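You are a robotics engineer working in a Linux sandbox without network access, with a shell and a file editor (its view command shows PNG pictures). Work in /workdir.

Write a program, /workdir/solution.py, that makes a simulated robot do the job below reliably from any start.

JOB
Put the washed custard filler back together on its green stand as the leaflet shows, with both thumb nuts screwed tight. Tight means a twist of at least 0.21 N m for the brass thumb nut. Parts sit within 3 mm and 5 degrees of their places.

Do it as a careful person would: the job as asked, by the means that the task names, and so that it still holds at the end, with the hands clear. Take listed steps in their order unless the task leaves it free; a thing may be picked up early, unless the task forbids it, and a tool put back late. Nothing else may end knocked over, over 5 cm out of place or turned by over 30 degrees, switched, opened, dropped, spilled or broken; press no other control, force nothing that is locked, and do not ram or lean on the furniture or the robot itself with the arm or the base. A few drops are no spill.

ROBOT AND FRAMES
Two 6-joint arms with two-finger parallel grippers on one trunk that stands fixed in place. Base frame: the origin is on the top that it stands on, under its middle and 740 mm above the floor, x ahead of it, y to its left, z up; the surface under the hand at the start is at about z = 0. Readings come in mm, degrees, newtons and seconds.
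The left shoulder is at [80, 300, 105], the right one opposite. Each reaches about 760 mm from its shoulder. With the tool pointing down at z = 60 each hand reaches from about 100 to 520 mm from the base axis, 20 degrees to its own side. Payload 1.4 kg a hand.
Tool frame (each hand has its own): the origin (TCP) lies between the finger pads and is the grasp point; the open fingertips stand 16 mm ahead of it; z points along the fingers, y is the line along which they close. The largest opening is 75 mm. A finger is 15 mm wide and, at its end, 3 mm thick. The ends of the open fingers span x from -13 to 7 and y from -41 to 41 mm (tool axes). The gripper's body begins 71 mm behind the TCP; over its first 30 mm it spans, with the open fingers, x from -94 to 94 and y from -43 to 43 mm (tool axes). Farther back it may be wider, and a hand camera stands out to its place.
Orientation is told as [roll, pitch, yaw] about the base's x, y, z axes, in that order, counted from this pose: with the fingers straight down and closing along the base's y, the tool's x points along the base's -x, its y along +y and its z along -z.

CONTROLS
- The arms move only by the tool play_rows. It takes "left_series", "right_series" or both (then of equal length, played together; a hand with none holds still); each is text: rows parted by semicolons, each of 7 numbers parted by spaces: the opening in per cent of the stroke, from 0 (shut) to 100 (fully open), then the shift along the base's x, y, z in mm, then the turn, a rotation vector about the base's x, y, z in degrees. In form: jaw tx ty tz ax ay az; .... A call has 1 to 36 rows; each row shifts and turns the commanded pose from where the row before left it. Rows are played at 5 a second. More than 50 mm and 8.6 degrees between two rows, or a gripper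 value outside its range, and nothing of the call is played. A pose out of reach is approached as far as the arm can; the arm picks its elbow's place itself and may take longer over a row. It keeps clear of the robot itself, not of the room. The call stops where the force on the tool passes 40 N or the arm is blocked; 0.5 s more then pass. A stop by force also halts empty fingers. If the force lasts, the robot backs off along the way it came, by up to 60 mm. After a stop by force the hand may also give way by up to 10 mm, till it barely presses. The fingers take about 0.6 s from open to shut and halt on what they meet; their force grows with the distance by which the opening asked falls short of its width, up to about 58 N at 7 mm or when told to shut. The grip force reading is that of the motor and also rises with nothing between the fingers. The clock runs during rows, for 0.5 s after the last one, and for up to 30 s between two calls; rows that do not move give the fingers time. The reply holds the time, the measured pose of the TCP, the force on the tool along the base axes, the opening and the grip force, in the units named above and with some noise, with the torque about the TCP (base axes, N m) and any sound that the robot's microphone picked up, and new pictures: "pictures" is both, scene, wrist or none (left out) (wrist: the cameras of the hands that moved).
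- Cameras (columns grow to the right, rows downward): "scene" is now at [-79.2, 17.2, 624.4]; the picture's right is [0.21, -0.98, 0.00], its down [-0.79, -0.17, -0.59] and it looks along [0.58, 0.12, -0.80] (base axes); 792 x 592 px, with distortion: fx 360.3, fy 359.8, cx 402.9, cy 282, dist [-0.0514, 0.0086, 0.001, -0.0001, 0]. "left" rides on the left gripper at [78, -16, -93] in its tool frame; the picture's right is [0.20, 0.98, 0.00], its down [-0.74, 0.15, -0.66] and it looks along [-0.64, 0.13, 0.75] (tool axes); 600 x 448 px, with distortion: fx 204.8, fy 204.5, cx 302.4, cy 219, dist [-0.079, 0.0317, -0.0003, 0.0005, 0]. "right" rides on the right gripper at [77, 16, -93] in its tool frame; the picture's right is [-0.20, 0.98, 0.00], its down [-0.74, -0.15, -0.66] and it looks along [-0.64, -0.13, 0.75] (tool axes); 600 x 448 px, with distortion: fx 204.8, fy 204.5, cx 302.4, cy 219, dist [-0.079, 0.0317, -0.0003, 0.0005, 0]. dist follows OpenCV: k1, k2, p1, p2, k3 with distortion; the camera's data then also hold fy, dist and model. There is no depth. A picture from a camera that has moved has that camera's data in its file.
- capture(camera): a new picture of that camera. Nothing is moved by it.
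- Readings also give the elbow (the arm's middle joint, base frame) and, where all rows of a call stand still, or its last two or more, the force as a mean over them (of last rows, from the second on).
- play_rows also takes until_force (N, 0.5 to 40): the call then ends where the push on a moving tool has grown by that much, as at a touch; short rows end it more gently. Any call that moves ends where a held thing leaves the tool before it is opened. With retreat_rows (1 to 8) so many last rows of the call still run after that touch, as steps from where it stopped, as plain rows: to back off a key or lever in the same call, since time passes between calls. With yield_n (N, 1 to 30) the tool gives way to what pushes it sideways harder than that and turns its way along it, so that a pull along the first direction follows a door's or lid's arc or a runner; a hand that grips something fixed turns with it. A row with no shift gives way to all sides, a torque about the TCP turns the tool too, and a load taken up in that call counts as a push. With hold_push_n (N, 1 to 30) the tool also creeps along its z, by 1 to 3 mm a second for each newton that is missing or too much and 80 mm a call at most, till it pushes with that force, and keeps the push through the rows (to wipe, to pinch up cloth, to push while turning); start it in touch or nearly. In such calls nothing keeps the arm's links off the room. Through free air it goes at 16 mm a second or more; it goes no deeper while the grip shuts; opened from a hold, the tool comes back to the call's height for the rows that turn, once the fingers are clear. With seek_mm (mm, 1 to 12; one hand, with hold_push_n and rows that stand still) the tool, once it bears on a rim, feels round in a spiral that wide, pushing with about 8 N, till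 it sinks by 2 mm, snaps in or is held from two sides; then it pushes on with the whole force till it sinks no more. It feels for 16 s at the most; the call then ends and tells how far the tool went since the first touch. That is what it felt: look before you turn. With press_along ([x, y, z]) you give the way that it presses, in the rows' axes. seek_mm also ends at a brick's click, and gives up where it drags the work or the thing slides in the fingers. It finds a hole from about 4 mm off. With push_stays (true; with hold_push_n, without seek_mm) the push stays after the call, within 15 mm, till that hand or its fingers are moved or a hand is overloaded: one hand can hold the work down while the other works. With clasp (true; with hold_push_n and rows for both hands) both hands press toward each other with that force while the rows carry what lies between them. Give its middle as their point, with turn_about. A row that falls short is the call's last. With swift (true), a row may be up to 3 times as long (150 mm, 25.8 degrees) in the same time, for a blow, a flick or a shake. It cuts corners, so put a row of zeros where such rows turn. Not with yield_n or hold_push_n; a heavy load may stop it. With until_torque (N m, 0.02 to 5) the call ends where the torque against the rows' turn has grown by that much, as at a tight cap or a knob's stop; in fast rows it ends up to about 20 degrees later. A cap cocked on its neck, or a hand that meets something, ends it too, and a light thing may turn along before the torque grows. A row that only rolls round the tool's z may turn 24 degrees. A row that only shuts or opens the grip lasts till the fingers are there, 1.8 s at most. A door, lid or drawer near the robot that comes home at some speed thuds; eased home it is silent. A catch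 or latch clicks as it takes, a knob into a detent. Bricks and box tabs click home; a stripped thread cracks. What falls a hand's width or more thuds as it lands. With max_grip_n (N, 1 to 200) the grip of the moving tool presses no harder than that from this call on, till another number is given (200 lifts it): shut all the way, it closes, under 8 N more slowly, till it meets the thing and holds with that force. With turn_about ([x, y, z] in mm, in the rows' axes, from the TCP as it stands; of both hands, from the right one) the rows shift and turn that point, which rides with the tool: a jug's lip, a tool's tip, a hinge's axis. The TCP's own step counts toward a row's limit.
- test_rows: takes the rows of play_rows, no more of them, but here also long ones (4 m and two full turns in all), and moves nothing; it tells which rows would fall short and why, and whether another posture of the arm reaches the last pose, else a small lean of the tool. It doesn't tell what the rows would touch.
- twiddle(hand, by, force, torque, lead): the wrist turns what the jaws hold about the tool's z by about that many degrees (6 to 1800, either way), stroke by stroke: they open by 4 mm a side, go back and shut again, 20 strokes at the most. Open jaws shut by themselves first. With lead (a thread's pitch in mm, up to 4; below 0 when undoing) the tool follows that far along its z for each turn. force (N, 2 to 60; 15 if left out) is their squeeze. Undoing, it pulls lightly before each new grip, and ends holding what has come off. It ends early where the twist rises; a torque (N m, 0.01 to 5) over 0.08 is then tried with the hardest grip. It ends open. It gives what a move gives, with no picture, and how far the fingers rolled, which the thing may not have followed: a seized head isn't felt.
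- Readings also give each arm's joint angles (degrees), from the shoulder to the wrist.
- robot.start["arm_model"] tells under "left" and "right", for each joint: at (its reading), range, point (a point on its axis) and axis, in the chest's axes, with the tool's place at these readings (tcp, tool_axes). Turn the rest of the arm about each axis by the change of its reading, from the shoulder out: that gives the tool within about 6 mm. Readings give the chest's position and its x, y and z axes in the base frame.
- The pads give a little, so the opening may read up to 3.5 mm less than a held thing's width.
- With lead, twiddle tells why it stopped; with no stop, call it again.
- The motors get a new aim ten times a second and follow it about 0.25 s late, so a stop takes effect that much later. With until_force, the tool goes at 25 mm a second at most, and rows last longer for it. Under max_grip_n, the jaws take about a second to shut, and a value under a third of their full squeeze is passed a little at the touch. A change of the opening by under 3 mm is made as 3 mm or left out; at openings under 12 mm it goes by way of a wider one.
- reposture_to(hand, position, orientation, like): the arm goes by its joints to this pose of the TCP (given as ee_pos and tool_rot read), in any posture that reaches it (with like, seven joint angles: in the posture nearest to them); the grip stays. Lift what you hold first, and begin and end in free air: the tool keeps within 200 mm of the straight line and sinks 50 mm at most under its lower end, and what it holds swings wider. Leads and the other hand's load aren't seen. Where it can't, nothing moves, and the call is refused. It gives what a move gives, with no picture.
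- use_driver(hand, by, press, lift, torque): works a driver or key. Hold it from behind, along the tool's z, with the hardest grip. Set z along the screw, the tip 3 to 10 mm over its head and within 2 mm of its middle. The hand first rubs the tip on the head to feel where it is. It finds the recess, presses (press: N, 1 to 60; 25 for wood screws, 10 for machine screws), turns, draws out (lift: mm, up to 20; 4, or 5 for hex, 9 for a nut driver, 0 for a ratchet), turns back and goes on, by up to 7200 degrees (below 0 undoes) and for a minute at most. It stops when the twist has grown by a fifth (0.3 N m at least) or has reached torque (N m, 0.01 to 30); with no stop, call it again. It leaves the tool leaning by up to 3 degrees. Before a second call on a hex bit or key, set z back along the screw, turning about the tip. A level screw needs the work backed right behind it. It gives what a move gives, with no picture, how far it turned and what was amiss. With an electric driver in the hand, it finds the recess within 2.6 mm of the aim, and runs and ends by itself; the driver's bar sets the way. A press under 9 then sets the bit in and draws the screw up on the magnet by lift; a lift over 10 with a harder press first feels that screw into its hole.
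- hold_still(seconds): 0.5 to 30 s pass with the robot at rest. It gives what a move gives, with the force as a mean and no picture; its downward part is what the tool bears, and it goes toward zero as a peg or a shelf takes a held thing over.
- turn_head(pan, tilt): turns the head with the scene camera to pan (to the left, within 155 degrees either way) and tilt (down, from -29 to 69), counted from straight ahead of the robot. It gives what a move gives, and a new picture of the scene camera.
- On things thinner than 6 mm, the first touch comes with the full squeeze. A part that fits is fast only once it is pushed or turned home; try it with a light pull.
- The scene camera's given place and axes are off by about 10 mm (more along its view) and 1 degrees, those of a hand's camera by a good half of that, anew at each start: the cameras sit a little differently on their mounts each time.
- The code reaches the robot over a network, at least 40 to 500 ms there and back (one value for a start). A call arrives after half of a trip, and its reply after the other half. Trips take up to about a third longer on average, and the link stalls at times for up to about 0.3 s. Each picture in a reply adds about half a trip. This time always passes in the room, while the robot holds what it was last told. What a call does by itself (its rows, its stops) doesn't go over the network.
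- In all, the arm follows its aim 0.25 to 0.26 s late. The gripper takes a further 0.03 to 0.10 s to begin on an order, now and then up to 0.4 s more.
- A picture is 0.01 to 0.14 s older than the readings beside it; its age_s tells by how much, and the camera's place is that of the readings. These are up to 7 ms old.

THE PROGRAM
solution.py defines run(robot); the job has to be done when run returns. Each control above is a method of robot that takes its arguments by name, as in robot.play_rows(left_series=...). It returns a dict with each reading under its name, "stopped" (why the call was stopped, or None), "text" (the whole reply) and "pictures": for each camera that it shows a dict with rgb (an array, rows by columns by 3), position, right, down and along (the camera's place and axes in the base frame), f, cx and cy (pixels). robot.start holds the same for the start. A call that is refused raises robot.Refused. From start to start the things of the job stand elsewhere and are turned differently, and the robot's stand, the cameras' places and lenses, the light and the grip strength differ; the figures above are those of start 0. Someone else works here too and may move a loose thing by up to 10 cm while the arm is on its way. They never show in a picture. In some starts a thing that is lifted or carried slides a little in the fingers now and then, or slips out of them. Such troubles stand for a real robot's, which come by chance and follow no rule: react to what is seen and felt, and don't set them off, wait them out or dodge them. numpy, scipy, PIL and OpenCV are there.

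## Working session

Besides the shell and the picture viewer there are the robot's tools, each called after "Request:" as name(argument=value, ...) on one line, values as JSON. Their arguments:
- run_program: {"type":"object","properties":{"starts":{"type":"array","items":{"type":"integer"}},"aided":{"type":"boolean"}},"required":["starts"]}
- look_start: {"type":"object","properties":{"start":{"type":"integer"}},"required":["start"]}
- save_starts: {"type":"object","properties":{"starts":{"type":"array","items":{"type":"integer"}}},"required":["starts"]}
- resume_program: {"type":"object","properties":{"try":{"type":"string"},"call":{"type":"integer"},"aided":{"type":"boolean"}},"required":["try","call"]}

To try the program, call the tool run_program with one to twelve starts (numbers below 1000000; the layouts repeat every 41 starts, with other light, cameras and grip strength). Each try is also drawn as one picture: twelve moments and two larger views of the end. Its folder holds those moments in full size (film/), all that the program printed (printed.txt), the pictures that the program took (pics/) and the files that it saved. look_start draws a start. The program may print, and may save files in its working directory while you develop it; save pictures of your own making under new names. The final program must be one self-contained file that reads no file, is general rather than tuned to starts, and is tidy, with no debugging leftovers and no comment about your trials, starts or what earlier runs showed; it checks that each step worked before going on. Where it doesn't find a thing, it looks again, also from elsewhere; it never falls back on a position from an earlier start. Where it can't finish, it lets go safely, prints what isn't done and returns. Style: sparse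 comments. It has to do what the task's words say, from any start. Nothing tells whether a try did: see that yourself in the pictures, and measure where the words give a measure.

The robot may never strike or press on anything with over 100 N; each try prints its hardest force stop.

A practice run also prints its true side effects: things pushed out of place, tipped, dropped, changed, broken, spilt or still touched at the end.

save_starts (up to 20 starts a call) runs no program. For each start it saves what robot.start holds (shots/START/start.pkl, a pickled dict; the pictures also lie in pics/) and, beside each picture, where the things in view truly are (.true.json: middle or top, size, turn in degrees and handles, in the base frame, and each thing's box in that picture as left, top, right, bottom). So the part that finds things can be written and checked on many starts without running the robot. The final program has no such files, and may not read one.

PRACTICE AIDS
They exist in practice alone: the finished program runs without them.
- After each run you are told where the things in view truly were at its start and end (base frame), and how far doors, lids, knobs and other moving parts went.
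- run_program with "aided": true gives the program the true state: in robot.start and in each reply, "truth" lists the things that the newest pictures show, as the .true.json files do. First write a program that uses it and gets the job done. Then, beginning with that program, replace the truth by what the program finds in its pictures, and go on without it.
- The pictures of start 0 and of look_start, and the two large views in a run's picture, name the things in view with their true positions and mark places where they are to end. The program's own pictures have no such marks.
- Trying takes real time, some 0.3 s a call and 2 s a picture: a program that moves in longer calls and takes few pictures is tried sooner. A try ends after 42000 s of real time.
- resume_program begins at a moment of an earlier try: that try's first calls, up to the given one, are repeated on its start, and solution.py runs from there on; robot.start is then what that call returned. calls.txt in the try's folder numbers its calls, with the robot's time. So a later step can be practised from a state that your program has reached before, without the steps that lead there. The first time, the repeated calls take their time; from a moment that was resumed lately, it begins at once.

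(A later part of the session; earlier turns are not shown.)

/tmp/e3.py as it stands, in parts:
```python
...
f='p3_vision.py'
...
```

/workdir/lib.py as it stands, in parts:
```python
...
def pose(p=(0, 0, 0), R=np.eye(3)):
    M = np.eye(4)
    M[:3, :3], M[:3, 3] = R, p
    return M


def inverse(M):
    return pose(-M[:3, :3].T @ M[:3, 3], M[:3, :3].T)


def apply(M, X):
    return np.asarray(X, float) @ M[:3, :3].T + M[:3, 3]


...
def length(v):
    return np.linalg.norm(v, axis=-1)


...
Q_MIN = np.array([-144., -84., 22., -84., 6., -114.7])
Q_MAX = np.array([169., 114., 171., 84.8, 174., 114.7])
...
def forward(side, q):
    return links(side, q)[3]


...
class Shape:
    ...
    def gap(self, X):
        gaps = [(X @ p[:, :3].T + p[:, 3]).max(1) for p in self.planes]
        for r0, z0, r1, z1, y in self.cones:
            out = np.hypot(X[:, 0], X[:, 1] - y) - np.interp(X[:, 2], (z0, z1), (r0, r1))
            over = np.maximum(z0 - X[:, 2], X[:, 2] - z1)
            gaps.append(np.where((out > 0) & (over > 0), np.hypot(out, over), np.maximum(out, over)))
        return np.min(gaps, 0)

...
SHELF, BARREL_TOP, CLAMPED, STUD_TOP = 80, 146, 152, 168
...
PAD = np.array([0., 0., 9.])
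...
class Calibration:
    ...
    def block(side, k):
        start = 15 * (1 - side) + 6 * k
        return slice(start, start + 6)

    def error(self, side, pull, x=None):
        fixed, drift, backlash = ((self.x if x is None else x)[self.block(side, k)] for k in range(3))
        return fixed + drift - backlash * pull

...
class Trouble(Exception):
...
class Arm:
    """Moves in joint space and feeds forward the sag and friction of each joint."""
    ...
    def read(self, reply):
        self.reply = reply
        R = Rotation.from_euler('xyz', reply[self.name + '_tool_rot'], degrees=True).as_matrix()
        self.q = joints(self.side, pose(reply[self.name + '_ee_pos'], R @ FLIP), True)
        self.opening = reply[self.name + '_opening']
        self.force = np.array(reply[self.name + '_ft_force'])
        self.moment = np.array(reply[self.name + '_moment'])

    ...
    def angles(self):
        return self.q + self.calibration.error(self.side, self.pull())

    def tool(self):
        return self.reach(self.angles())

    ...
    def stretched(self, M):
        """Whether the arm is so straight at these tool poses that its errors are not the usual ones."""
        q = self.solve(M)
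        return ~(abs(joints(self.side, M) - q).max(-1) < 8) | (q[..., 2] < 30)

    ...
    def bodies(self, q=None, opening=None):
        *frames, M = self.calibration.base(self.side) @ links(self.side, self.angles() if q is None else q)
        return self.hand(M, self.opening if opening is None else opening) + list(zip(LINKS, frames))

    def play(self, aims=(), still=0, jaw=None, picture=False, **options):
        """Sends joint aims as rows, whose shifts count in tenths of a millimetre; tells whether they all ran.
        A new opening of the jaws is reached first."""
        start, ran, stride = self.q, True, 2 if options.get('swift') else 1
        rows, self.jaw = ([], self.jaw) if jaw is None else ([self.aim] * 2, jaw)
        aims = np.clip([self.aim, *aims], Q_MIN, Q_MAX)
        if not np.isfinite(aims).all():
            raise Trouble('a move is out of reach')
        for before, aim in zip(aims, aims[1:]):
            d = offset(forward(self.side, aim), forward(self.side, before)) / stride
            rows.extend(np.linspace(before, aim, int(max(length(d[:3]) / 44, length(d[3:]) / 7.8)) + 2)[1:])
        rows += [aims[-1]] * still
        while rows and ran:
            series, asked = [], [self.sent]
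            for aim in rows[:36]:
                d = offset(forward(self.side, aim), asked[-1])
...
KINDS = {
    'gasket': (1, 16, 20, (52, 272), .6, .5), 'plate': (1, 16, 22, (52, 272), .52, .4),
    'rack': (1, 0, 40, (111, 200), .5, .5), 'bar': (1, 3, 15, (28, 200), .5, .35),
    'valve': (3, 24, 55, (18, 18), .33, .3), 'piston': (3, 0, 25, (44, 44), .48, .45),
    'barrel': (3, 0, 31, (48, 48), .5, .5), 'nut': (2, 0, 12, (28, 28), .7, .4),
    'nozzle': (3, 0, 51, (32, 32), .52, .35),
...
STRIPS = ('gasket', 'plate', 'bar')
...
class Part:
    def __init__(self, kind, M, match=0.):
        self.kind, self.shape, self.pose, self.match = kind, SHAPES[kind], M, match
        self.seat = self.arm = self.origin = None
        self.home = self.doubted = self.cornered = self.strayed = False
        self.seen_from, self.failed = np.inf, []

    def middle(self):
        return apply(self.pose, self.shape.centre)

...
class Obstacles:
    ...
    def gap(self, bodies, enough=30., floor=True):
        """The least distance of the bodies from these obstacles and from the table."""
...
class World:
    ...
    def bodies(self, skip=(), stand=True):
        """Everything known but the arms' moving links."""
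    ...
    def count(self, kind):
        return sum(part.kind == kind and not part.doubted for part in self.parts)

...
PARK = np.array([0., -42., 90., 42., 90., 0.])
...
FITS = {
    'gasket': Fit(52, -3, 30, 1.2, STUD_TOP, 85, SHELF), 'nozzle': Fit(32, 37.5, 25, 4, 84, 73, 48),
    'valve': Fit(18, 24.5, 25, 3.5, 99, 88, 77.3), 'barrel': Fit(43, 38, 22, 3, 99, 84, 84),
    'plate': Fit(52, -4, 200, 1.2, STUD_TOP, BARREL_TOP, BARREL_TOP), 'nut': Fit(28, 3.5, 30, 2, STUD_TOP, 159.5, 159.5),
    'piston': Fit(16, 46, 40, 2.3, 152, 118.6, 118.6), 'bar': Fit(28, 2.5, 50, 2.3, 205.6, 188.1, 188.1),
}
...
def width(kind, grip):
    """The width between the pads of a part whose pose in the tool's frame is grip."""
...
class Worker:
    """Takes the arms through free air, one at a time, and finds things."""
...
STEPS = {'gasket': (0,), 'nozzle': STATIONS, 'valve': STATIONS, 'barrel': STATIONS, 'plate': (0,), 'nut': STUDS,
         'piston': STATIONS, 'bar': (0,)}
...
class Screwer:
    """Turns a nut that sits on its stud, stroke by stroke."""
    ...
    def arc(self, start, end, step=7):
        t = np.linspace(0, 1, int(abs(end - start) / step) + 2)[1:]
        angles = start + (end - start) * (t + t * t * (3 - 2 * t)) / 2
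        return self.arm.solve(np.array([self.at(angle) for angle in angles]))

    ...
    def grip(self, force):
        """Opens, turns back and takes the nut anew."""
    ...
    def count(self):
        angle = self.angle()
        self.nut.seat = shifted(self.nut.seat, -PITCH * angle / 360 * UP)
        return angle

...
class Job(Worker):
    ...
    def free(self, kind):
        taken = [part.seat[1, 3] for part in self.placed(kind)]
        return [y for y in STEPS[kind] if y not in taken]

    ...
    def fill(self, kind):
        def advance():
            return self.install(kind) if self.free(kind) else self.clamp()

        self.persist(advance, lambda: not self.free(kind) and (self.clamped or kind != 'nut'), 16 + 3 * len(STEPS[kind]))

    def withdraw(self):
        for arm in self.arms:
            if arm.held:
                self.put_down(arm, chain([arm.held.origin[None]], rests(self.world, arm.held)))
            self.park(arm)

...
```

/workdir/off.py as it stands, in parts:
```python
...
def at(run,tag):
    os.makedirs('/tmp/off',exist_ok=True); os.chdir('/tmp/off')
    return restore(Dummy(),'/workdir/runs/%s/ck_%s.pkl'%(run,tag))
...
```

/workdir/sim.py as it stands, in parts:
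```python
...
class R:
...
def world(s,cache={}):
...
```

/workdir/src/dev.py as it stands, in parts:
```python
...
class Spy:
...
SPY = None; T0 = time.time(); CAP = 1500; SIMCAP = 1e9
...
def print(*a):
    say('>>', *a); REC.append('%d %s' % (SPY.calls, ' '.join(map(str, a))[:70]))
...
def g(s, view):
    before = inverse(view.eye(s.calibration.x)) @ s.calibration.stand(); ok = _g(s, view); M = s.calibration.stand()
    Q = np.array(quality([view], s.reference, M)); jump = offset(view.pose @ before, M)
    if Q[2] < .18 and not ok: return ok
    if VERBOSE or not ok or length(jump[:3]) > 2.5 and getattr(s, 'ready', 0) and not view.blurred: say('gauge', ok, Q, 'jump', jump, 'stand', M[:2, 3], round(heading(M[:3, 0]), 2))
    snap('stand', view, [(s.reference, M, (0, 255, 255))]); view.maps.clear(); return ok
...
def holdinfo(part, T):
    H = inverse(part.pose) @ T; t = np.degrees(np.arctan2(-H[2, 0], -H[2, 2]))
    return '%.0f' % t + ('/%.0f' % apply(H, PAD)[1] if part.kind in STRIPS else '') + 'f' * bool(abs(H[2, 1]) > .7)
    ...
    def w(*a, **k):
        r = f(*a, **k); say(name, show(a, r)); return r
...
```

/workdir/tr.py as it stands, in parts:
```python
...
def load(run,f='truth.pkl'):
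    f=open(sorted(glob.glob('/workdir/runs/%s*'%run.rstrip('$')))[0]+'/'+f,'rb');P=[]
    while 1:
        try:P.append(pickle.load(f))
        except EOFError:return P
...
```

```bash
cd /workdir; cat src/dev.py src/x0.py; cat sim.py t3.py all.sh; cat /tmp/a.py; cat off.py
```

```text
# ---- dev hooks
import pickle, time, os, sys
np.set_printoptions(precision=2, suppress=True, linewidth=190)
REC = []
def draw(view, items, scale=1.5):
    im = cv2.resize(np.uint8(view.image[..., ::-1].clip(0, 255)), None, fx=scale, fy=scale, interpolation=cv2.INTER_CUBIC)
    for shape, M, col in items:
        for u in (view.project(visible_edges(view, shape, M)[0]) + .5) * scale - .5:
            if 0 <= u[0] < im.shape[1] - 1 and 0 <= u[1] < im.shape[0] - 1: im[int(round(u[1])), int(round(u[0]))] = col
    return im
class Spy:
    def __init__(s, robot, calls=0): s.truth = []; s.r, s.start, s.Refused, s.calls, s.t, s.pics = robot, robot.start, robot.Refused, calls, 0, 0
    def note(s, T):
        s.truth = T
        with open('truth.pkl', 'ab') as f: pickle.dump((s.calls, s.pics, T), f)
    def __getattr__(s, name):
        if name.startswith('_'): raise AttributeError(name)
        def call(**kw):
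            if time.time() - T0 > CAP or s.t > SIMCAP: raise RuntimeError('cap')
            r = getattr(s.r, name)(**kw); s.calls += 1; s.t = r.get('time_s', s.t); s.pics += bool(r.get('pictures'))
            if r.get('truth'): s.note(r['truth'])
            if name == 'test_rows': return r
            if r.get('stopped') and 'torque' not in r['stopped'] or any('reach' in k or 'sound' in k or 'heard' in k for k in r): say('!!', name, r.get('stopped'), {k: str(v)[:100] for k, v in r.items() if 'reach' in k or 'sound' in k or 'heard' in k})
            return r
        return call
SPY = None; T0 = time.time(); CAP = 1500; SIMCAP = 1e9
import builtins, re, traceback
def say(*a):
    with open('log.txt', 'a') as f: builtins.print('[%d %.0fs p%d]' % (SPY.calls, SPY.t, SPY.pics), *a, file=f)
    if ECHO: builtins.print(*a)
ECHO = False
def print(*a):
    say('>>', *a); REC.append('%d %s' % (SPY.calls, ' '.join(map(str, a))[:70]))
def shape_key(shape):
    for k in ('STAND', 'PEDESTAL', 'RAILS', 'LEAFLET', 'LINKS[0]', 'LINKS[1]', 'LINKS[2]', 'palm(1)', 'palm(-1)', 'camera(1)', 'camera(-1)', *('SHAPES["%s"]' % k for k in SHAPES)):
        if eval(k) is shape: return k
    return 'fingers(%d)' % round(2 * (shape.high[1] - 27))
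def keep(tag, view, **more):
    d = dict(tag=tag, image=np.uint8(view.image.clip(0, 255).round()), raw=view.raw, pose=view.pose, focal=view.focal, middle=view.middle, lens=view.lens, call=SPY.calls, truth=SPY.truth, bodies=[(shape_key(s), M) for s, M in view.bodies], **more)
    d.pop('image'); os.makedirs('v', exist_ok=True); pickle.dump(d, open('v/%03d_%s.pkl' % (view.n, tag), 'wb'))
def snap(tag, view, items):
    os.makedirs('o', exist_ok=True); cv2.imwrite('o/%03d_%s.jpg' % (view.n, tag), draw(view, items), [1, 93])
_vi = View.__init__
def vi(s, picture, *a): _vi(s, picture, *a); s.raw = np.asarray(picture['rgb']); s.n = SPY.pics if SPY else 0
View.__init__ = vi
_g = World.gauge
def g(s, view):
    before = inverse(view.eye(s.calibration.x)) @ s.calibration.stand(); ok = _g(s, view); M = s.calibration.stand()
    Q = np.array(quality([view], s.reference, M)); jump = offset(view.pose @ before, M)
    if Q[2] < .18 and not ok: return ok
    if VERBOSE or not ok or length(jump[:3]) > 2.5 and getattr(s, 'ready', 0) and not view.blurred: say('gauge', ok, Q, 'jump', jump, 'stand', M[:2, 3], round(heading(M[:3, 0]), 2))
    snap('stand', view, [(s.reference, M, (0, 255, 255))]); view.maps.clear(); return ok
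World.gauge = g
_r = World.refine
def r(s, view, part, sigma):
    before = part.pose; ok = _r(s, view, part, sigma)
    if sigma != 6 and (VERBOSE or not ok): say('refine', part.kind, ok, np.array(quality([view], part.shape, part.pose)), 'at', part.pose[:3, 3], 'lean %.1f' % lean(part.pose), 'jump', offset(part.pose, before))
    if sigma != 6: snap(part.kind, view, [(part.shape, part.pose, (0, 255, 255))]); keep(part.kind, view, M=part.pose)
    return ok
World.refine = r
_s = Arm.settle
def st(s, M, *a, **k):
    n = SPY.calls; ok = _s(s, M, *a, **k)
    if VERBOSE: say('settle', SPY.calls - n, offset(s.tool(), M))
    return ok
Arm.settle = st
_w = World.weigh
def wg(s, view, arm):
    g0 = arm.grip; ok = _w(s, view, arm); M = view.pose @ inverse(s.calibration.mount(arm.side)) @ arm.grip; F = inverse(s.calibration.stand()) @ M
    if VERBOSE or not ok: say('weigh', arm.held.kind, ok, np.array(quality([view], arm.held.shape, M)), 'jump', offset(arm.grip, g0), 'foot', F[:3, 3], 'up', np.degrees(F[:2, 2]))
    snap('held', view, [(arm.held.shape, M, (0, 255, 255))]); keep('held_' + arm.held.kind, view, M=M, tool=M @ inverse(arm.grip), opening=arm.opening, side=arm.side); return ok
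World.weigh = wg
_se = World.seated
def se(s, view, part, seat, proud):
    r = _se(s, view, part, seat, proud); M = s.calibration.stand() @ (seat if r is None else r)
    say('   q', part.kind, r is not None, np.array(quality([view], part.shape, M)))
    snap('seat', view, [(part.shape, M, (0, 255, 255))]); keep('seat_' + part.kind, view, M=M, S=s.calibration.stand(), seat=seat); return r
World.seated = se
_p = Arm.play
def pl(s, aims=(), still=0, **k):
    ok = _p(s, aims, still, **k)
    with open('plays.pkl', 'ab') as f: pickle.dump(dict(call=SPY.calls, side=s.side, aim=s.aim, q=s.q, force=s.force, moment=s.moment, foot=inverse(s.calibration.stand()) @ s.tool() @ (s.grip if s.held else pose(PAD)), held=s.held and s.held.kind, ok=ok, still=still), f)
    if VERBOSE and (s.held or 'max_grip_n' in k):
        F = inverse(s.calibration.stand()) @ s.tool() @ s.grip if s.held else s.tool()
        say('   play', s.name[0], 'foot' if s.held else 'tool', F[:3, 3], np.degrees(F[:2, 2]).round(1), 'yaw %.1f' % heading(F[:3, 0]), 'pull', s.pull().round(1), 'F', s.force, 'op', s.opening, s.reply[s.name + '_grasp_force'])
    return ok
Arm.play = pl
_pm = plan_move
def plan_move(world, part, places, rise, arms=None, skip=()):
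    t = time.process_time(); r = _pm(world, part, places, rise, arms, skip)
    if VERBOSE and arms: say('plan', part.kind, part.pose[:2, 3].round(), 'cost %.0f' % r[0], '' if r[1] is None else (r[1].name, r[1].solve(r[2]).round(), holdinfo(part, r[2])), '%.1fs' % (time.process_time() - t))
    return r
def holdinfo(part, T):
    H = inverse(part.pose) @ T; t = np.degrees(np.arctan2(-H[2, 0], -H[2, 2]))
    return '%.0f' % t + ('/%.0f' % apply(H, PAD)[1] if part.kind in STRIPS else '') + 'f' * bool(abs(H[2, 1]) > .7)
VERBOSE = True
def inventory(w): say('parts', [(p.kind, *p.pose[:3, 3].round().astype(int).tolist(), round(float(p.match), 1)) for p in w.parts], 'missing', w.missing(), list(w.fixtures))
def checkpoint(job, tag):
    w = job.world
    d = dict(clamped=job.clamped, calls=SPY.calls, pics=SPY.pics, cal=job.calibration.__dict__, has=w.has_stand, bound=w.bound, start=job.robot.start,
             parts=[{k: (v.name if k == 'arm' and v else v) for k, v in p.__dict__.items() if k != 'shape'} for p in w.parts], fixtures={k: v[1] for k, v in w.fixtures.items()},
             arms=[{k: v for k, v in a.__dict__.items() if k not in ('robot', 'calibration', 'held', 'reply')} for a in job.arms])
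    pickle.dump(d, open('ck_%s.pkl' % tag, 'wb')); say('checkpoint', tag)
def restore(robot, path):
    global SPY
    d = pickle.load(open(path, 'rb')); SPY = Spy(robot, d['calls']); SPY.pics = d['pics']; SPY.start = d['start']; job = Job(SPY); w = job.world
    job.calibration.__dict__.update(d['cal']); w.has_stand, w.bound = d['has'], d['bound']; w.fixtures = {k: (dict(rails=RAILS, leaflet=LEAFLET)[k], M) for k, M in d['fixtures'].items()}
    for a, e in zip(job.arms, d['arms']): a.sent = forward(a.side, e['aim']); a.__dict__.update(e); a.reply = {}
    for e in d['parts']:
        p = Part(e['kind'], e['pose']); p.__dict__.update(e); w.parts.append(p)
        if p.arm: p.arm = [a for a in job.arms if a.name == p.arm][0]; p.arm.held = p
    job.clamped = d.get('clamped', False); w.ready = 1
    return job
def fresh(robot):
    global SPY
    SPY = Spy(robot); return Job(SPY)
def truths(job, name='', zmin=-99):
    T = {(t['name'].split()[-1], *[round(v, 1) for v in t['centre']], round(t['tilt'])) for a in job.arms for t in a.reply.get('truth', []) if name in t['name'] and t['centre'][2] > zmin}
    return sorted(T)
def logged(cls, name, show=lambda a, r: r):
    f = getattr(cls, name)
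    def w(*a, **k):
        r = f(*a, **k); say(name, show(a, r)); return r
    setattr(cls, name, w)
logged(Job, 'on_seat', lambda a, r: (a[2].kind, float(a[3][1, 3]), r if r is None else round(float(r), 1)))
logged(Job, 'push'); logged(Screwer, 'run_down', lambda a, r: (r, a[0].arm.name, a[0].sweep, a[0].tilt, a[0].nut.seat[2, 3].round(2))); logged(Screwer, 'tighten', lambda a, r: round(r))
logged(Job, 'pick', lambda a, r: (a[1].kind, r.name, a[1].origin[:3, 3].round().tolist(), holdinfo(Part(a[1].kind, r.grip), pose()) + 'C' * a[1].cornered))
logged(Job, 'put_down')
logged(Job, 'enter', lambda a, r: (a[1].held.kind, r is not None and offset(r, a[2])[[0, 1, 5]].round(1))); logged(Job, 'lower', lambda a, r: a[0].foot(a[1])[:3, 3].round(1))
_fo = Arm.follow
def fo(s, path, *a, **k):
    u = s.unsure; ok = _fo(s, path, *a, **k)
    with open('follow.pkl', 'ab') as f: pickle.dump(dict(call=SPY.calls, side=s.side, miss=offset(s.tool(), s.reach(path[-1])), dq=s.angles() - path[-1], q=s.q, pull=s.pull(), n=len(path), held=s.held and s.held.kind, ok=ok, unsure=u, room=s.room(path[-1])), f)
    return ok
Arm.follow = fo
_ad = World.adopt
def ad(s, part):
    if getattr(s, 'ready', 0): say('adopt', part.kind, part.middle().round(), 'lean %.0f match %.2f' % (lean(part.pose), part.match))
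    _ad(s, part)
World.adopt = ad
_sc = World.scan
def sc(s, view):
    m = s.missing(); t = time.process_time(); _sc(s, view)
    if m:
        say('scan', 'head' if view.blurred else 'hand', m, '->', s.missing(), '%.1fs' % (time.process_time() - t))
        snap('scan', s.prepare(view, s.parts), [(p.shape, p.pose, (0, 0, 255) if p.doubted else (0, 255, 255)) for p in s.parts]); keep('scan', view, blurred=view.blurred)
    view.maps.clear()
World.scan = sc
_su = Worker.survey
def su(s):
    if not getattr(s.world, 'ready', 0): _su(s); inventory(s.world); checkpoint(s, 'ready'); s.world.ready = 1
Worker.survey = su
_fi = Job.fill
ONLY = None
def fi(s, kind):
    if ONLY and kind not in ONLY: return
    if s.free(kind) or kind == 'nut' and not s.clamped: _fi(s, kind); checkpoint(s, kind)
    if kind == UNTIL: raise Trouble('until')
Job.fill = fi
UNTIL = None
_run, _Job = run, Job
def whole(job):
    global Job
    Job = lambda robot: job
    try: _run(SPY)
    except Exception: say(traceback.format_exc()); REC.append(traceback.format_exc()[-120:])
    builtins.print(' | '.join(REC)[-500:], 'cpu %.0f wall %.0f rss %d' % (time.process_time(), time.time() - T0, __import__('resource').getrusage(0).ru_maxrss / 1000))
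logged(Worker, 'back_off'); logged(World, 'doubt', lambda a, r: (a[1].kind, a[1].middle().round().tolist(), sys._getframe(2).f_code.co_name))
logged(Job, 'relay', lambda a, r: (a[1].kind, r, a[1].middle().round().tolist(), round(lean(a[1].pose))))
# practice drops: DROPS = {kind: share of the way to the stand}
DROPS = {}
_ar = Job.arrive
def ar(s, arm, seat):
    kind = arm.held.kind
    if kind in DROPS:
        share = DROPS.pop(kind); q = arm.solve(s.aimed(arm, seat, max(FITS[kind].entry + 14, 124)))
        try: path = arm.swing(Planner(s.world, arm).route(q))
        except Trouble: return _ar(s, arm, seat)
        path = path[:max(int(share * len(path)), 1)]; s.move(arm, path); say('DROP', kind, apply(arm.tool() @ arm.grip, arm.held.shape.centre).round())
        arm.set_jaw(FITS[kind].width + 14); raise Lost('dropped')
    return _ar(s, arm, seat)
Job.arrive = ar
def practice(job, chance=.7):
    g = np.random.default_rng(int(job.robot.start['pictures']['scene']['rgb'].sum()) + SEED)
    for kind in STEPS:
        if g.random() < chance * (.5 if kind in ('gasket', 'plate') else 1): DROPS[kind] = g.uniform(.1, .85)
    job.clamped = True
SEED = 0
START = int((re.findall(r'start(\d+)', os.getcwd()) or [0])[0])
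logged(Job, 'examine', lambda a, r: (a[1].kind, a[1].middle().round().tolist(), round(lean(a[1].pose)), round(float(a[1].match), 1))); logged(Job, 'tug'); logged(Job, 'let_go')

def run(robot):
    global VERBOSE, UNTIL, CAP
    VERBOSE = False; UNTIL = None; CAP = 4000
    whole(fresh(robot))
"""offline worlds from the saved starts"""
from off import *
from tab import things
import off
class R:
    Refused=Exception
    def test_rows(s,**k): return dict(text="")
def truth_pose(t):
    kind=t['name'].split()[-1];c=np.array(t['centre'],float);sh=SHAPES[kind]
    if kind in STRIPS:
        Rm=about(2,t['yaw']+90)
        if t['tilt']>30: Rm=Rm@about(1,t['tilt'])
    else: Rm=about(2,t['yaw'])@about(1,t['tilt'])
    return kind,pose(c-Rm@sh.centre,Rm)
def world(s,cache={}):
    r=R();r.start=pickle.load(open('/workdir/shots/%d/start.pkl'%s,'rb'));os.makedirs('/tmp/off',exist_ok=True);os.chdir('/tmp/off')
    job=fresh(r);off.VERBOSE=False;w=job.world;T=things(s) if os.chdir('/workdir') is None else 0;os.chdir('/tmp/off')
    st=[t for t in T if 'stand' in t['name']][0]
    job.calibration.origin=pose([*st['centre'][:2],0],about(2,st['yaw']+90));w.has_stand=True
    job.calibration.P[66:72,66:72]=np.eye(6)*1e-4
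    view=w.scene_view(r.start['pictures']['scene']);w.gauge(view)
    for t in T:
        if t['name'].split()[-1] in FITS: w.parts.append(Part(*truth_pose(t)))
    pl=[p for p in w.parts if p.kind=='plate'][0];d=np.round((pl.pose[:2,3]-[345,-260])/50)*50
    w.fixtures['rails']=RAILS,pose([345+d[0],-260+d[1],0]);w.parts.append(Part('rack',pose([275+d[0],350+d[1],0])))
    f='/workdir/shots/%d/extra.pkl'%s
    if not os.path.exists(f):
        w.find_leaflet(view);n=len(w.parts)
        for k in w.missing(): w.discover(view,k)
        pickle.dump((w.fixtures.get('leaflet',(0,None))[1],[(p.kind,p.pose) for p in w.parts[n:]]),open(f,'wb'));w.parts=w.parts[:n]
    L,more=pickle.load(open(f,'rb'))
    if L is not None: w.fixtures['leaflet']=LEAFLET,L
    w.parts+=[Part(*m) for m in more];w.keep_bound()
    for a in job.arms: a.q=PARK.copy();a.aim=PARK.copy()
    job.view=view
    return job
from sim import *
E4=float(os.environ.get('E4',0))
for s in map(int,sys.argv[1:]):
    t0=time.time();job=world(s);w=job.world;out=[]
    for side in (1,-1): job.calibration.x[job.calibration.block(side,0)][3]=E4
    for kind,ys in (('gasket',[0]),('nozzle',STATIONS),('valve',STATIONS),('barrel',STATIONS),('plate',[0]),('nut',STUDS),('piston',STATIONS),('bar',[0])):
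      ys=list(ys);F=FITS[kind];rise=F.entry-F.release+12
      while ys:
        P=[p for p in w.parts if p.kind==kind and p.seat is None]
        pl=lambda y:job.calibration.stand()@settings(kind,pose([0,y,F.release]))
        if P:
            C={(i,y):plan_move(w,p,pl(y),rise) for i,p in enumerate(P) for y in ys}
            perm=min(permutations(ys),key=lambda pm:sum(min(C[i,y][0],200) for i,y in zip(range(len(P)),pm)))
            i,y=min(zip(range(len(P)),perm),key=lambda k:C[k][0]);p=P[i];c,a,T,_=C[i,y]
            if c<np.inf:
                if kind in STRIPS or c>70 or holdinfo(p,T)[0]=='-': out.append('%s:%s%.0f(%s)'%(kind[:3],a.name[0].upper(),c,holdinfo(p,T)))
            else:
                t=time.time();r=None
                for n,stops in enumerate(rests(w,p)):
                    c,a,T,_=plan_move(w,p,stops,40)
                    if c<np.inf and onward(w,p,stops,pl(y),rise): r=n;break
                out.append(kind.upper()+'!' if r is None else '%s:relay%d%s(%s)'%(kind[:3],r,a.name[0].upper(),holdinfo(p,T)))
        else: p=Part(kind,pose());w.parts.append(p);y=ys[0]
        ys.remove(y);p.seat=pose([0,y,F.seat if kind!='nut' else 152])
        if kind=='nut':
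            sw=max(int(plan_strokes(w,a,p,job.calibration.stand()@pose([0,y,152]))[0]) for a in job.arms)
            if sw<120: out.append('sweep%d'%sw)
    print(s,' '.join(out),'%.0fs'%(time.time()-t0),flush=True)
#!/bin/bash
(python $1 $(seq 0 2 ${2:-40}) > /tmp/a.txt 2>&1 & python $1 $(seq 1 2 ${2:-40}) > /tmp/b.txt 2>&1; wait); sort -n -s /tmp/a.txt /tmp/b.txt
from off import *
for d in sorted(glob.glob('runs/055*')+glob.glob('runs/061*')):
    job=at(d[5:],'ready');w=job.world;old=w.fixtures.pop('rails',None)
    vs=[lv(f) for f in sorted(glob.glob('/workdir/'+d+'/v/0[01]*scan.pkl'))];v=[v for v in vs if v.blurred and v.d['call']<=SPY.calls][:2][-1]
    P=v.pose;v.eye=lambda x:P;v.own=[]
    w.find_rails([v]);pl=[p for p in w.parts if p.kind=='plate'][0];new=w.fixtures.pop('rails',None);w.prepare(v)
    print(d[5:],*[('None',) if r is None else ((r[1]-pl.pose)[:2,3].round().tolist(),round(heading(r[1][:3,0])),np.round(quality([v],RAILS,r[1]),2).tolist()) for r in (old,new)])
"""offline: job = at('033_start0','barrel')"""
import os,sys,subprocess
os.chdir('/workdir')
import glob
src=''.join(open(p).read() for p in sorted(glob.glob('/workdir/src/p*.py')))+open('/workdir/src/dev.py').read()
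exec(compile(src,'offsrc','exec'))
print=builtins.print
from mont import mont
class Dummy:
    Refused=Exception; start=None
    def test_rows(s,**k): return dict(text="")
def at(run,tag):
    os.makedirs('/tmp/off',exist_ok=True); os.chdir('/tmp/off')
    return restore(Dummy(),'/workdir/runs/%s/ck_%s.pkl'%(run,tag))
def lv(f):
    d=pickle.load(open(f,'rb'))
    v=View(dict(f=d['focal'][0],fy=d['focal'][1],cx=d['middle'][0],cy=d['middle'][1],dist=d['lens'],rgb=d['raw']),d['pose'],[(eval(k),M) for k,M in d.get('bodies',[])]);v.d=d;v.blurred=d.get('blurred',False);return v
```

```bash
cd /workdir; sed -i 's/SPY.calls/job.robot.calls/' /tmp/a.py; sed -i "s#sorted(glob.glob('runs/055\*')+glob.glob('runs/061\*'))#sorted(glob.glob('runs/055*')+glob.glob('runs/061*'))#" /tmp/a.py; time ./py /tmp/a.py 2>&1 | tail -30; grep -n "RAILS" src/p2*.py
```

```text
055_start1 ([2.0, 1.0], -1, [0.7, 0.41, 0.58]) ([2.0, 1.0], -1, [0.69, 0.42, 0.58])
055_start10 ([2.0, 2.0], 0, [0.71, 0.53, 0.79]) ([3.0, 2.0], 0, [0.7, 0.53, 0.79])
055_start11 ([3.0, 1.0], 0, [0.67, 0.44, 0.58]) ([3.0, 1.0], 0, [0.66, 0.44, 0.58])
055_start13 ([3.0, 2.0], 0, [0.67, 0.49, 0.58]) ([3.0, 2.0], 0, [0.66, 0.49, 0.58])
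055_start14 ('None',) ([4.0, 2.0], 0, [0.54, 0.39, 0.37])
055_start2 ([2.0, -1.0], 0, [0.65, 0.53, 0.58]) ([2.0, -0.0], 1, [0.65, 0.55, 0.58])
055_start23 ([2.0, 0.0], -1, [0.67, 0.49, 0.56]) ([2.0, 0.0], 0, [0.66, 0.49, 0.56])
055_start24 ('None',) ([2.0, 1.0], 0, [0.4, 0.43, 0.4])
055_start27 ([4.0, 2.0], 0, [0.67, 0.53, 0.51]) ([5.0, 2.0], 0, [0.66, 0.54, 0.51])
055_start36 ([3.0, 2.0], 0, [0.64, 0.45, 0.58]) ([3.0, 2.0], 0, [0.64, 0.47, 0.58])
055_start9 ([4.0, -1.0], -1, [0.66, 0.42, 0.45]) ([4.0, -1.0], -1, [0.64, 0.41, 0.45])
061_start12 ([2.0, 2.0], 1, [0.58, 0.47, 0.53]) ([2.0, 2.0], 1, [0.58, 0.46, 0.53])
061_start15 ([2.0, 1.0], -1, [0.65, 0.54, 0.49]) ([2.0, 2.0], -1, [0.65, 0.53, 0.47])
061_start16 ([2.0, 1.0], -1, [0.69, 0.48, 0.58]) ([2.0, 1.0], -1, [0.68, 0.46, 0.58])
061_start18 ([2.0, 3.0], 0, [0.63, 0.49, 0.58]) ([3.0, 3.0], 0, [0.62, 0.48, 0.58])
061_start20 ([2.0, 1.0], -1, [0.69, 0.53, 0.57]) ([3.0, 2.0], 0, [0.65, 0.52, 0.57])
061_start21 ([1.0, 2.0], -1, [0.66, 0.48, 0.58]) ([2.0, 2.0], 0, [0.66, 0.48, 0.58])
061_start25 ('None',) ([3.0, 1.0], 0, [0.46, 0.45, 0.43])
061_start3 ([1.0, 1.0], -1, [0.65, 0.45, 0.58]) ([2.0, 1.0], -1, [0.64, 0.46, 0.58])
061_start4 ([4.0, 1.0], 0, [0.65, 0.39, 0.46]) ([4.0, 1.0], 0, [0.64, 0.41, 0.45])
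061_start7 ([3.0, -0.0], 0, [0.65, 0.53, 0.58]) ([3.0, -0.0], 0, [0.64, 0.53, 0.58])
192:RAILS = Shape(hulls=[box((-125, 100), (y - 10, y + 10), (0, 16)) for y in (-38, 38)], colour='beech', edges=[
real	0m4.471s
user	0m4.217s
sys	0m0.108s
```

```bash
cd /workdir; cat t7.py t8.py ed.py; python - <<'E'
import pickle
c=pickle.load(open('/workdir/cals.pkl','rb'));print(type(c),len(c)); print(c.keys() if isinstance(c,dict) else c[0])
E
```

```text
"""t7.py seed n [full]: can dropped parts be planned?"""
from why import *
import off
KS=[k for k in STEPS for _ in STEPS[k]]+['bar','bar']
def case(seed):
    g=np.random.default_rng(seed);s=int(g.integers(41));job=world(s);w=job.world;kind=KS[g.integers(len(KS))]
    for k in STEPS:
        P=[p for p in w.parts if p.kind==k]
        if k==kind:
            if not P: return None
            P=[P[i] for i in g.permutation(len(P))];n=g.integers(len(P));p=P[n];P=P[:n]
        for o,y in zip(P,g.permutation(STEPS[k])): o.seat,o.home=pose([0,y,FITS[k].seat if k!='nut' else CLAMPED]),True
        if k==kind: break
    w.bodies();S=job.calibration.stand();sh=SHAPES[kind];rails=w.fixtures['rails'][1][:2,3];wall=rails[1]+260+625
    O=Obstacles([*w.bodies([p]),(MAST,pose()),(WALL,pose([300,wall,0]))])
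    for _ in range(50):
        X=p.middle()[:2]+g.uniform(.05,.9)*(S[:2,3]-p.middle()[:2])+g.normal(0,25,2)
        tilt=g.choice({'bar':(0,0,90),'nut':(0,90,180),'valve':(84,84,84,180),'piston':(0,80,80,112),'barrel':(0,90,90),'nozzle':(78,78,78,180)}.get(kind,[0]))
        M=pose([*X,0],about(2,g.uniform(0,360) if kind not in STRIPS else heading(p.pose[:3,0])+g.normal(0,30)))@lying(kind,tilt)
        if O.gap([(sh,M)],5,False)>0: break
    else: return None
    way=np.cross(M[:3,2],UP) if 30<tilt<150 and kind not in STRIPS else about(2,g.uniform(0,360))[0];way*=g.choice([-1,1])/length(way)
    for _ in range(int(g.exponential(100 if kind in('nut','barrel') and tilt==90 else 40)/2)):
        N=shifted(M,2*way)
        if O.gap([(sh,N)],5,False)<0 or N[0,3]<-50:
            M=shifted(M,-way*g.choice([0,0,2,6]));break
        M=N
    p.pose=M;w.keep_bound();return s,job,p
def verdict(job,p,full):
    w=job.world;kind=p.kind
    goals=[job.goal(kind,y) for y in job.free(kind)]
    if any(plan_move(w,p,*goal).arm for goal in goals): return 'D'
    goal=goals[0]
    if movable(w,p):
        if not full: return 'M'
        for n,stops in enumerate(rests(w,p)):
            if plan_move(w,p,stops,40).arm and onward(w,p,stops,*goal): return 'R'
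        return 'open' if any(plan_move(w,p,st,40).arm for st in rests(w,p)) else 'NOREST'
    p.cornered=True
    if movable(w,p): return 'C' if not full or any(plan_move(w,p,st,40).arm for st in rests(w,p)) else 'CNOREST'
    p.cornered=False
    if plan_tug(w,p): return 'T'
    p.cornered=True
    o=None
    for o in neighbours(w,p):
        w.parts.remove(o);ok=movable(w,p);w.parts.append(o)
        if ok: return 'H'
    G=[]
    for arm in job.arms:
        pl=Planner(w,arm,[p],PARK);pl.skip=[p]
        G+=[names(pl,arm,arm.solve(T),gape(p,T,SNUG)) for c,tools in grasps(p) for T in tools[::2] if arm.room(arm.solve(T))>2]
    return 'STUCK %.0f %s %s %s'%(*max(G or [(0,'','')]),o and o.kind)
if __name__=='__main__':
    from collections import Counter
    C=Counter();t=time.time()
    seeds=range(int(sys.argv[1]),int(sys.argv[1])+int(sys.argv[2])) if ',' not in sys.argv[1] else eval(sys.argv[1])
    for seed in seeds:
        c=case(seed)
        if not c: continue
        s,job,p=c;r=verdict(job,p,len(sys.argv)>3);C[r.split()[0]]+=1
        if len(r)>1: print(seed,'L%d'%s,p.kind,p.middle().round().astype(int),'lean %.0f'%lean(p.pose),'rel',apply(inverse(job.calibration.stand()),p.middle())[:2].round().astype(int),r,flush=True)
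    print(dict(C),'%.0fs'%(time.time()-t))
from off import *
import collections
def crosswise(view, shape, M):
    X, D, _ = visible_edges(view, shape, M)
    across = abs(D @ M[:3, 1]) < .95 * length(D)
    if across.sum() < 4: return 0.
    u, n = view.normals(X[across], D[across])
    e = (sample(view.grain(1), u[None])[0] * np.c_[n[:, 0] ** 2 - n[:, 1] ** 2, 2 * n[:, 0] * n[:, 1]]).sum(1)
    return e.sum() / (len(e) + 25)
ys=np.arange(-60,61,2);out=[]
for f in sorted(glob.glob('runs/05[458]*/v/*')+glob.glob('runs/061*/v/*'))[int(sys.argv[1])::2]:
    k=f.split('_')[-1][:-4]
    if k not in STRIPS or 'seat' in f: continue
    v=lv(f);M=v.d['M'];sh=SHAPES[k];ts=[t for t in v.d['truth'] if t['name'].endswith(k)]
    if not ts: continue
    e=M[:3,:3].T@(ts[0]['centre']-apply(M,sh.centre))
    if abs(e[0])>8 or abs(e[2])>8: continue
    P=[M@pose([0,y,0]) for y in ys]
    out.append((f,e[1],np.array([[merit(v,sh,N,1),crosswise(v,sh,N),rate(v,sh,N,sigma=1)[1][0]] for N in P])))
pickle.dump(out,open('/tmp/t8_%s.pkl'%sys.argv[1],'wb'))
def sub(f,*pairs):
    f='/workdir/src/'+f;s=open(f).read()
    for a,b in zip(pairs[::2],pairs[1::2]):
        if s.count(a)!=1: print('!! %d matches in %s: %s'%(s.count(a),f,a[:70]))
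        else: s=s.replace(a,b)
    open(f,'w').write(s)
def add(f,t): open('/workdir/src/'+f,'a').write(t)
def func(f,text):
    """replace (or append) the def/class whose header starts text"""
    import re
    f='/workdir/src/'+f;s=open(f).read();text=text.strip('\n')+'\n';head=text.split('\n')[0];ind=len(head)-len(head.lstrip());key=re.match(r'\s*(def \w+\(|class \w+)',head).group(0)
    L=s.split('\n');I=[i for i,l in enumerate(L) if l.startswith(key)]
    if len(I)>1: print('!! ambiguous',key);return
    if not I: s=s.rstrip('\n')+'\n'+('\n' if ind else '\n\n')+text
    else:
        i=I[0];j=i+1
        while j<len(L) and (not L[j].strip() or len(L[j])-len(L[j].lstrip())>ind): j+=1
        while not L[j-1].strip(): j-=1
        s='\n'.join(L[:i]+text.rstrip('\n').split('\n')+L[j:])
    open(f,'w').write(s)
<class 'numpy.ndarray'> 28
[-3.49136457e-01  4.32434339e-01  7.90983595e-01  8.10525029e-01
 -1.91049139e-01 -4.15223832e+00 -2.84666344e-03  1.09426899e-02
  9.60057241e-03 -1.18719462e-02  6.09263239e-03 -1.15179043e-03
  1.87327782e-01  6.33138600e-02  5.58173904e-02  5.51728257e-02
  1.01283007e-01  7.89008312e-02  9.15253250e+00  1.23715924e+00
 -4.12442135e+00 -5.99263263e-01  9.34625624e-02  1.89272503e-01
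  7.09795061e+00 -3.37678636e-01  2.20016491e+00 -1.50455958e-01
 -2.96343789e-01  2.56759471e-03  9.87635024e-01  3.67483315e-01
 -1.22070079e-01 -3.29822578e+00  2.72972458e+00  8.13172512e-01
 -1.88766632e-02 -4.69231519e-02 -6.38751925e-02 -1.83586229e-02
  1.31336091e-02  1.29784753e-02  1.60480654e-01  5.60730180e-02
  5.13220844e-02  4.92961005e-02  8.58721485e-02  6.47313340e-02
  5.18403811e+00 -2.89031068e+00 -8.63862636e+00  2.18807430e-01
  3.46864559e-01  4.51468668e-02 -1.12898485e+01  2.45594075e+00
  8.52845419e-01  1.39630536e-01 -3.44867632e-01  7.01375007e-03
  1.07957470e+00 -1.83767256e+01 -1.30591213e+00  1.18320144e-01
 -1.18541876e-01 -3.81513232e-01  1.61053668e+01 -1.09810925e+00
 -2.31541582e-03 -1.41664903e-03 -3.82457085e-03  3.72714283e-01]
```

```bash
cd /workdir; cat > dry.py <<'E'
"""dry.py starts...: kinematic dry run with stubbed vision (env C = calibration seed)"""
import os,sys,glob
os.chdir('/workdir')
exec(open('/workdir/off.py').read().replace("print=builtins.print","pr=builtins.print"))
exec(open('/workdir/sim.py').read().replace('from off import *','').replace('import off','').replace('off.VERBOSE=False;',''))
VERBOSE=False
OUT=[]
def say(*a): pass
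def print(*a): OUT.append('!'+' '.join(map(str,a))[:60])
def snap(*a,**k): pass
keep=checkpoint=snap
CALS=pickle.load(open('/workdir/cals.pkl','rb'))
def stub():
    Arm.SAG=Arm.SAG*0;Arm.FRICTION=Arm.FRICTION*0;Arm.bend=lambda s,q,push=0:np.zeros(6);Arm.lag=lambda s,q:(np.zeros(6),np.zeros(6))
    def play(s,aims=(),still=0,jaw=None,picture=False,**o):
        SPY.calls+=1
        if jaw is not None: s.jaw=jaw
        if s.jaw: s.opening=s.jaw
        elif not s.held:
            P=apply(s.tool(),PAD);JOB.world.bodies();p=min((p for p in JOB.world.parts if p.kind in FITS),key=lambda p:p.shape.gap(apply(inverse(p.pose),P[None]))[0]+.01*length(p.middle()-P)+3*p.home*(p.kind!='nut'))
            s.opening=width(p.kind,inverse(s.tool())@p.pose)-1.5
        A=np.array([s.aim,*aims])
        if not np.isfinite(A).all(): raise Trouble('a move is out of reach')
        s.aim=s.q=A[-1].clip(Q_MIN,Q_MAX);s.sent=forward(s.side,s.q);s.reply=dict(stopped=None);s.moment=np.array([0,0,.6*TIGHT])
        return True
    Arm.play=play
    Worker.look=lambda s,arm:None;Job.sight=lambda *a:None;World.review=World.scan=lambda *a:None
    Job.on_seat=lambda s,arm,part,seat:5. if part.kind=='nozzle' and seat[1,3]==0 and not part.__dict__.setdefault('n',[]) and not part.n.append(1) else 0.
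    Job.examine=lambda s,p:setattr(p,'seen_from',200)
    Worker.seek=lambda s,enough,most=None:enough()
    _t=Screwer.tighten
    def t(s):
        global TIGHT
        TIGHT=1
        try: return _t(s)
        finally: TIGHT=0
    Screwer.tighten=t
    def rd(s,lowest):
        s.grip(25);P=s.arc(0,s.sweep,12);s.arm.play(P);st=s.arm.stretched(np.array([s.at(a) for a in range(0,s.sweep+1,10)])).any()
        if s.sweep<120 or st: OUT.append('screw:%s%d%s q%.0f'%(s.arm.name[0].upper(),s.sweep,'S'*int(st),P[:,2].min()))
        s.nut.seat=pose([0,s.nut.seat[1,3],CLAMPED])
    Screwer.run_down=rd
    _e=Job.enter
    def e(s,arm,seat):
        r=_e(s,arm,seat);k=arm.held.kind;st=bool(arm.stretched(arm.tool()));q=arm.angles();h=holdinfo(Part(k,arm.grip),pose())
        if st or k in STRIPS and (q[2]<62 or h[:2]=='53') or ALL and k in STRIPS: OUT.append('%s:%s%s q%.0f(%s)'%(k[:3],arm.name[0].upper(),'S'*st,q[2],h))
        return r
    Job.enter=e
    _r=Job.reach_for
    def r(s,arm,part,g):
        h=_r(s,arm,part,g)
        if arm.stretched(arm.tool()): OUT.append('pickS-'+part.kind[:3])
        return h
    Job.reach_for=r
    _p=Job.put_down
    def p(s,arm,c):
        part=arm.held;_p(s,arm,c);OUT.append('%s>%s%s'%(part.kind[:3],arm.name[0],part.pose[:3,3].round().astype(int).tolist()))
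    Job.put_down=p
TIGHT=0;ALL=int(os.environ.get('ALL',0))
def make(s,c):
    global JOB
    JOB=job=world(s);w=job.world;g=np.random.default_rng(1000*c+s)
    if c:
        x=CALS[g.integers(len(CALS))][:60].copy()*g.choice([-1,1])
        for side in (1,-1):
            for k in (0,4): b=job.calibration.block(side,k);job.calibration.x[b]=x[b]
    for a in job.arms: a.q=PARK-job.calibration.error(a.side,0);a.aim=a.q.copy();a.sent=forward(a.side,a.q);a.reply=dict(stopped=None)
    w.ready=1;return job
_stubbed=[]
def dry(s,c):
    job=make(s,c);w=job.world
    if not _stubbed: _stubbed.append(stub())
    OUT.clear();t=time.time()
    try:
        for kind in STEPS:
            for y in STEPS[kind][:KINDS[kind][0]-w.count(kind)]:
                p=Part(kind,pose());p.seat=pose([0,y,FITS[kind].seat]);p.home=True;w.parts.append(p)
            if ONLY_ and kind not in ONLY_:
                for p,y in zip([p for p in w.parts if p.kind==kind and not p.home],job.free(kind)): p.seat=pose([0,y,FITS[kind].seat if kind!='nut' else CLAMPED]);p.home=True
                continue
            job.fill(kind)
        job.withdraw()
    except Trouble as e: OUT.append('FAIL '+kind)
    o=[]
    for x in OUT:
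        if o and o[-1][0]==x: o[-1][1]+=1
        else: o.append([x,1])
    pr(s,'c%d'%c,' '.join(x+('*%d'%n if n>1 else '') for x,n in o)[:400].replace(', ',','),'%.0fs'%(time.time()-t),flush=True)
ONLY_=os.environ.get('ONLY','').split()
R.Refused=type('Refused',(Exception,),{})
if __name__=='__main__':
    for s in map(int,sys.argv[1:]):
        for c in map(int,os.environ.get('C','1').split()): dry(s,c)
E
time python dry.py 7 20
```

```text
7 c1 pla>r[255,-80,16] bar:RS q32(45/58) 20s
20 c1 gas:R q53(38/-66) pla:R q60(31/0) screw:R90S q32 16s
real	0m36.625s
user	0m36.767s
sys	0m0.060s
```

```bash
cd /workdir; time C="1" ./all.sh dry.py
```

```text
0 c1  15s
1 c1 noz>l[150,-75,8] screw:L90 q48 18s
2 c1 pla:R q52(35/-0) bar:R q57(45/-0) 19s
3 c1 gas:R q61(38/-66) pla:R q61(28/0) screw:R90 q47 17s
4 c1  17s
5 c1  18s
6 c1 bar>l[305,-110,16] bar:R q46(53/44) 19s
7 c1 pla>r[255,-80,16] bar:RS q32(45/58) 21s
8 c1  14s
9 c1 screw:L90 q38 14s
10 c1  14s
11 c1 gas:R q57(35/-66) screw:R90 q48 bar:R q59(38/15) 19s
12 c1 bar:R q49(45/58) 17s
13 c1  16s
14 c1 pla:R q51(35/-0) bar:R q55(45/0) 15s
15 c1 gas:R q34(24/-66) pla:R q49(38/-12) bar:R q51(45/-15) 16s
16 c1 bar:RS q49(45/-44) 17s
17 c1  17s
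18 c1 pla:R q55(31/-0) bar:R q56(38/-15) 16s
19 c1 screw:L90 q52 17s
20 c1 gas:R q53(38/-66) pla:R q60(31/0) screw:R90S q32 16s
21 c1 gas:R q60(35/-66) pla:R q60(24/0) screw:R90 q49 16s
22 c1  19s
23 c1  17s
24 c1 gas:R q59(35/-66) screw:L90 q50 bar:R q60(35/0) 18s
25 c1 bar:R q51(53/-58) 14s
26 c1 screw:L90S q48 16s
27 c1 bar:RS q53(45/-58) 16s
28 c1 bar>r[255,-60,16] 18s
29 c1 gas:R q48(38/-66) pla:R q55(31/-0) screw:L90 q53 bar:R q49(38/0) 15s
30 c1 screw:R90 q42 18s
31 c1 gas:R q60(10/-0) screw:L90 q36 17s
32 c1  19s
33 c1 gas:R q55(31/-66) screw:L90 q32 21s
34 c1 bar:R q43(45/-58) 18s
35 c1 bar:RS q24(45/15) 19s
36 c1 pla:R q44(38/-12) pickS-bar bar:R q42(45/15) 21s
37 c1 gas:R q55(38/-66) screw:L90 q49 bar:R q59(38/0) 18s
38 c1 pla:R q56(38/-12) bar:R q44(45/-15) 17s
39 c1  15s
40 c1 gas:R q49(38/-66) pla:R q56(31/0) screw:L90 q37 bar:R q50(38/-0) 18s
real	6m5.850s
user	11m44.261s
sys	0m1.194s
```

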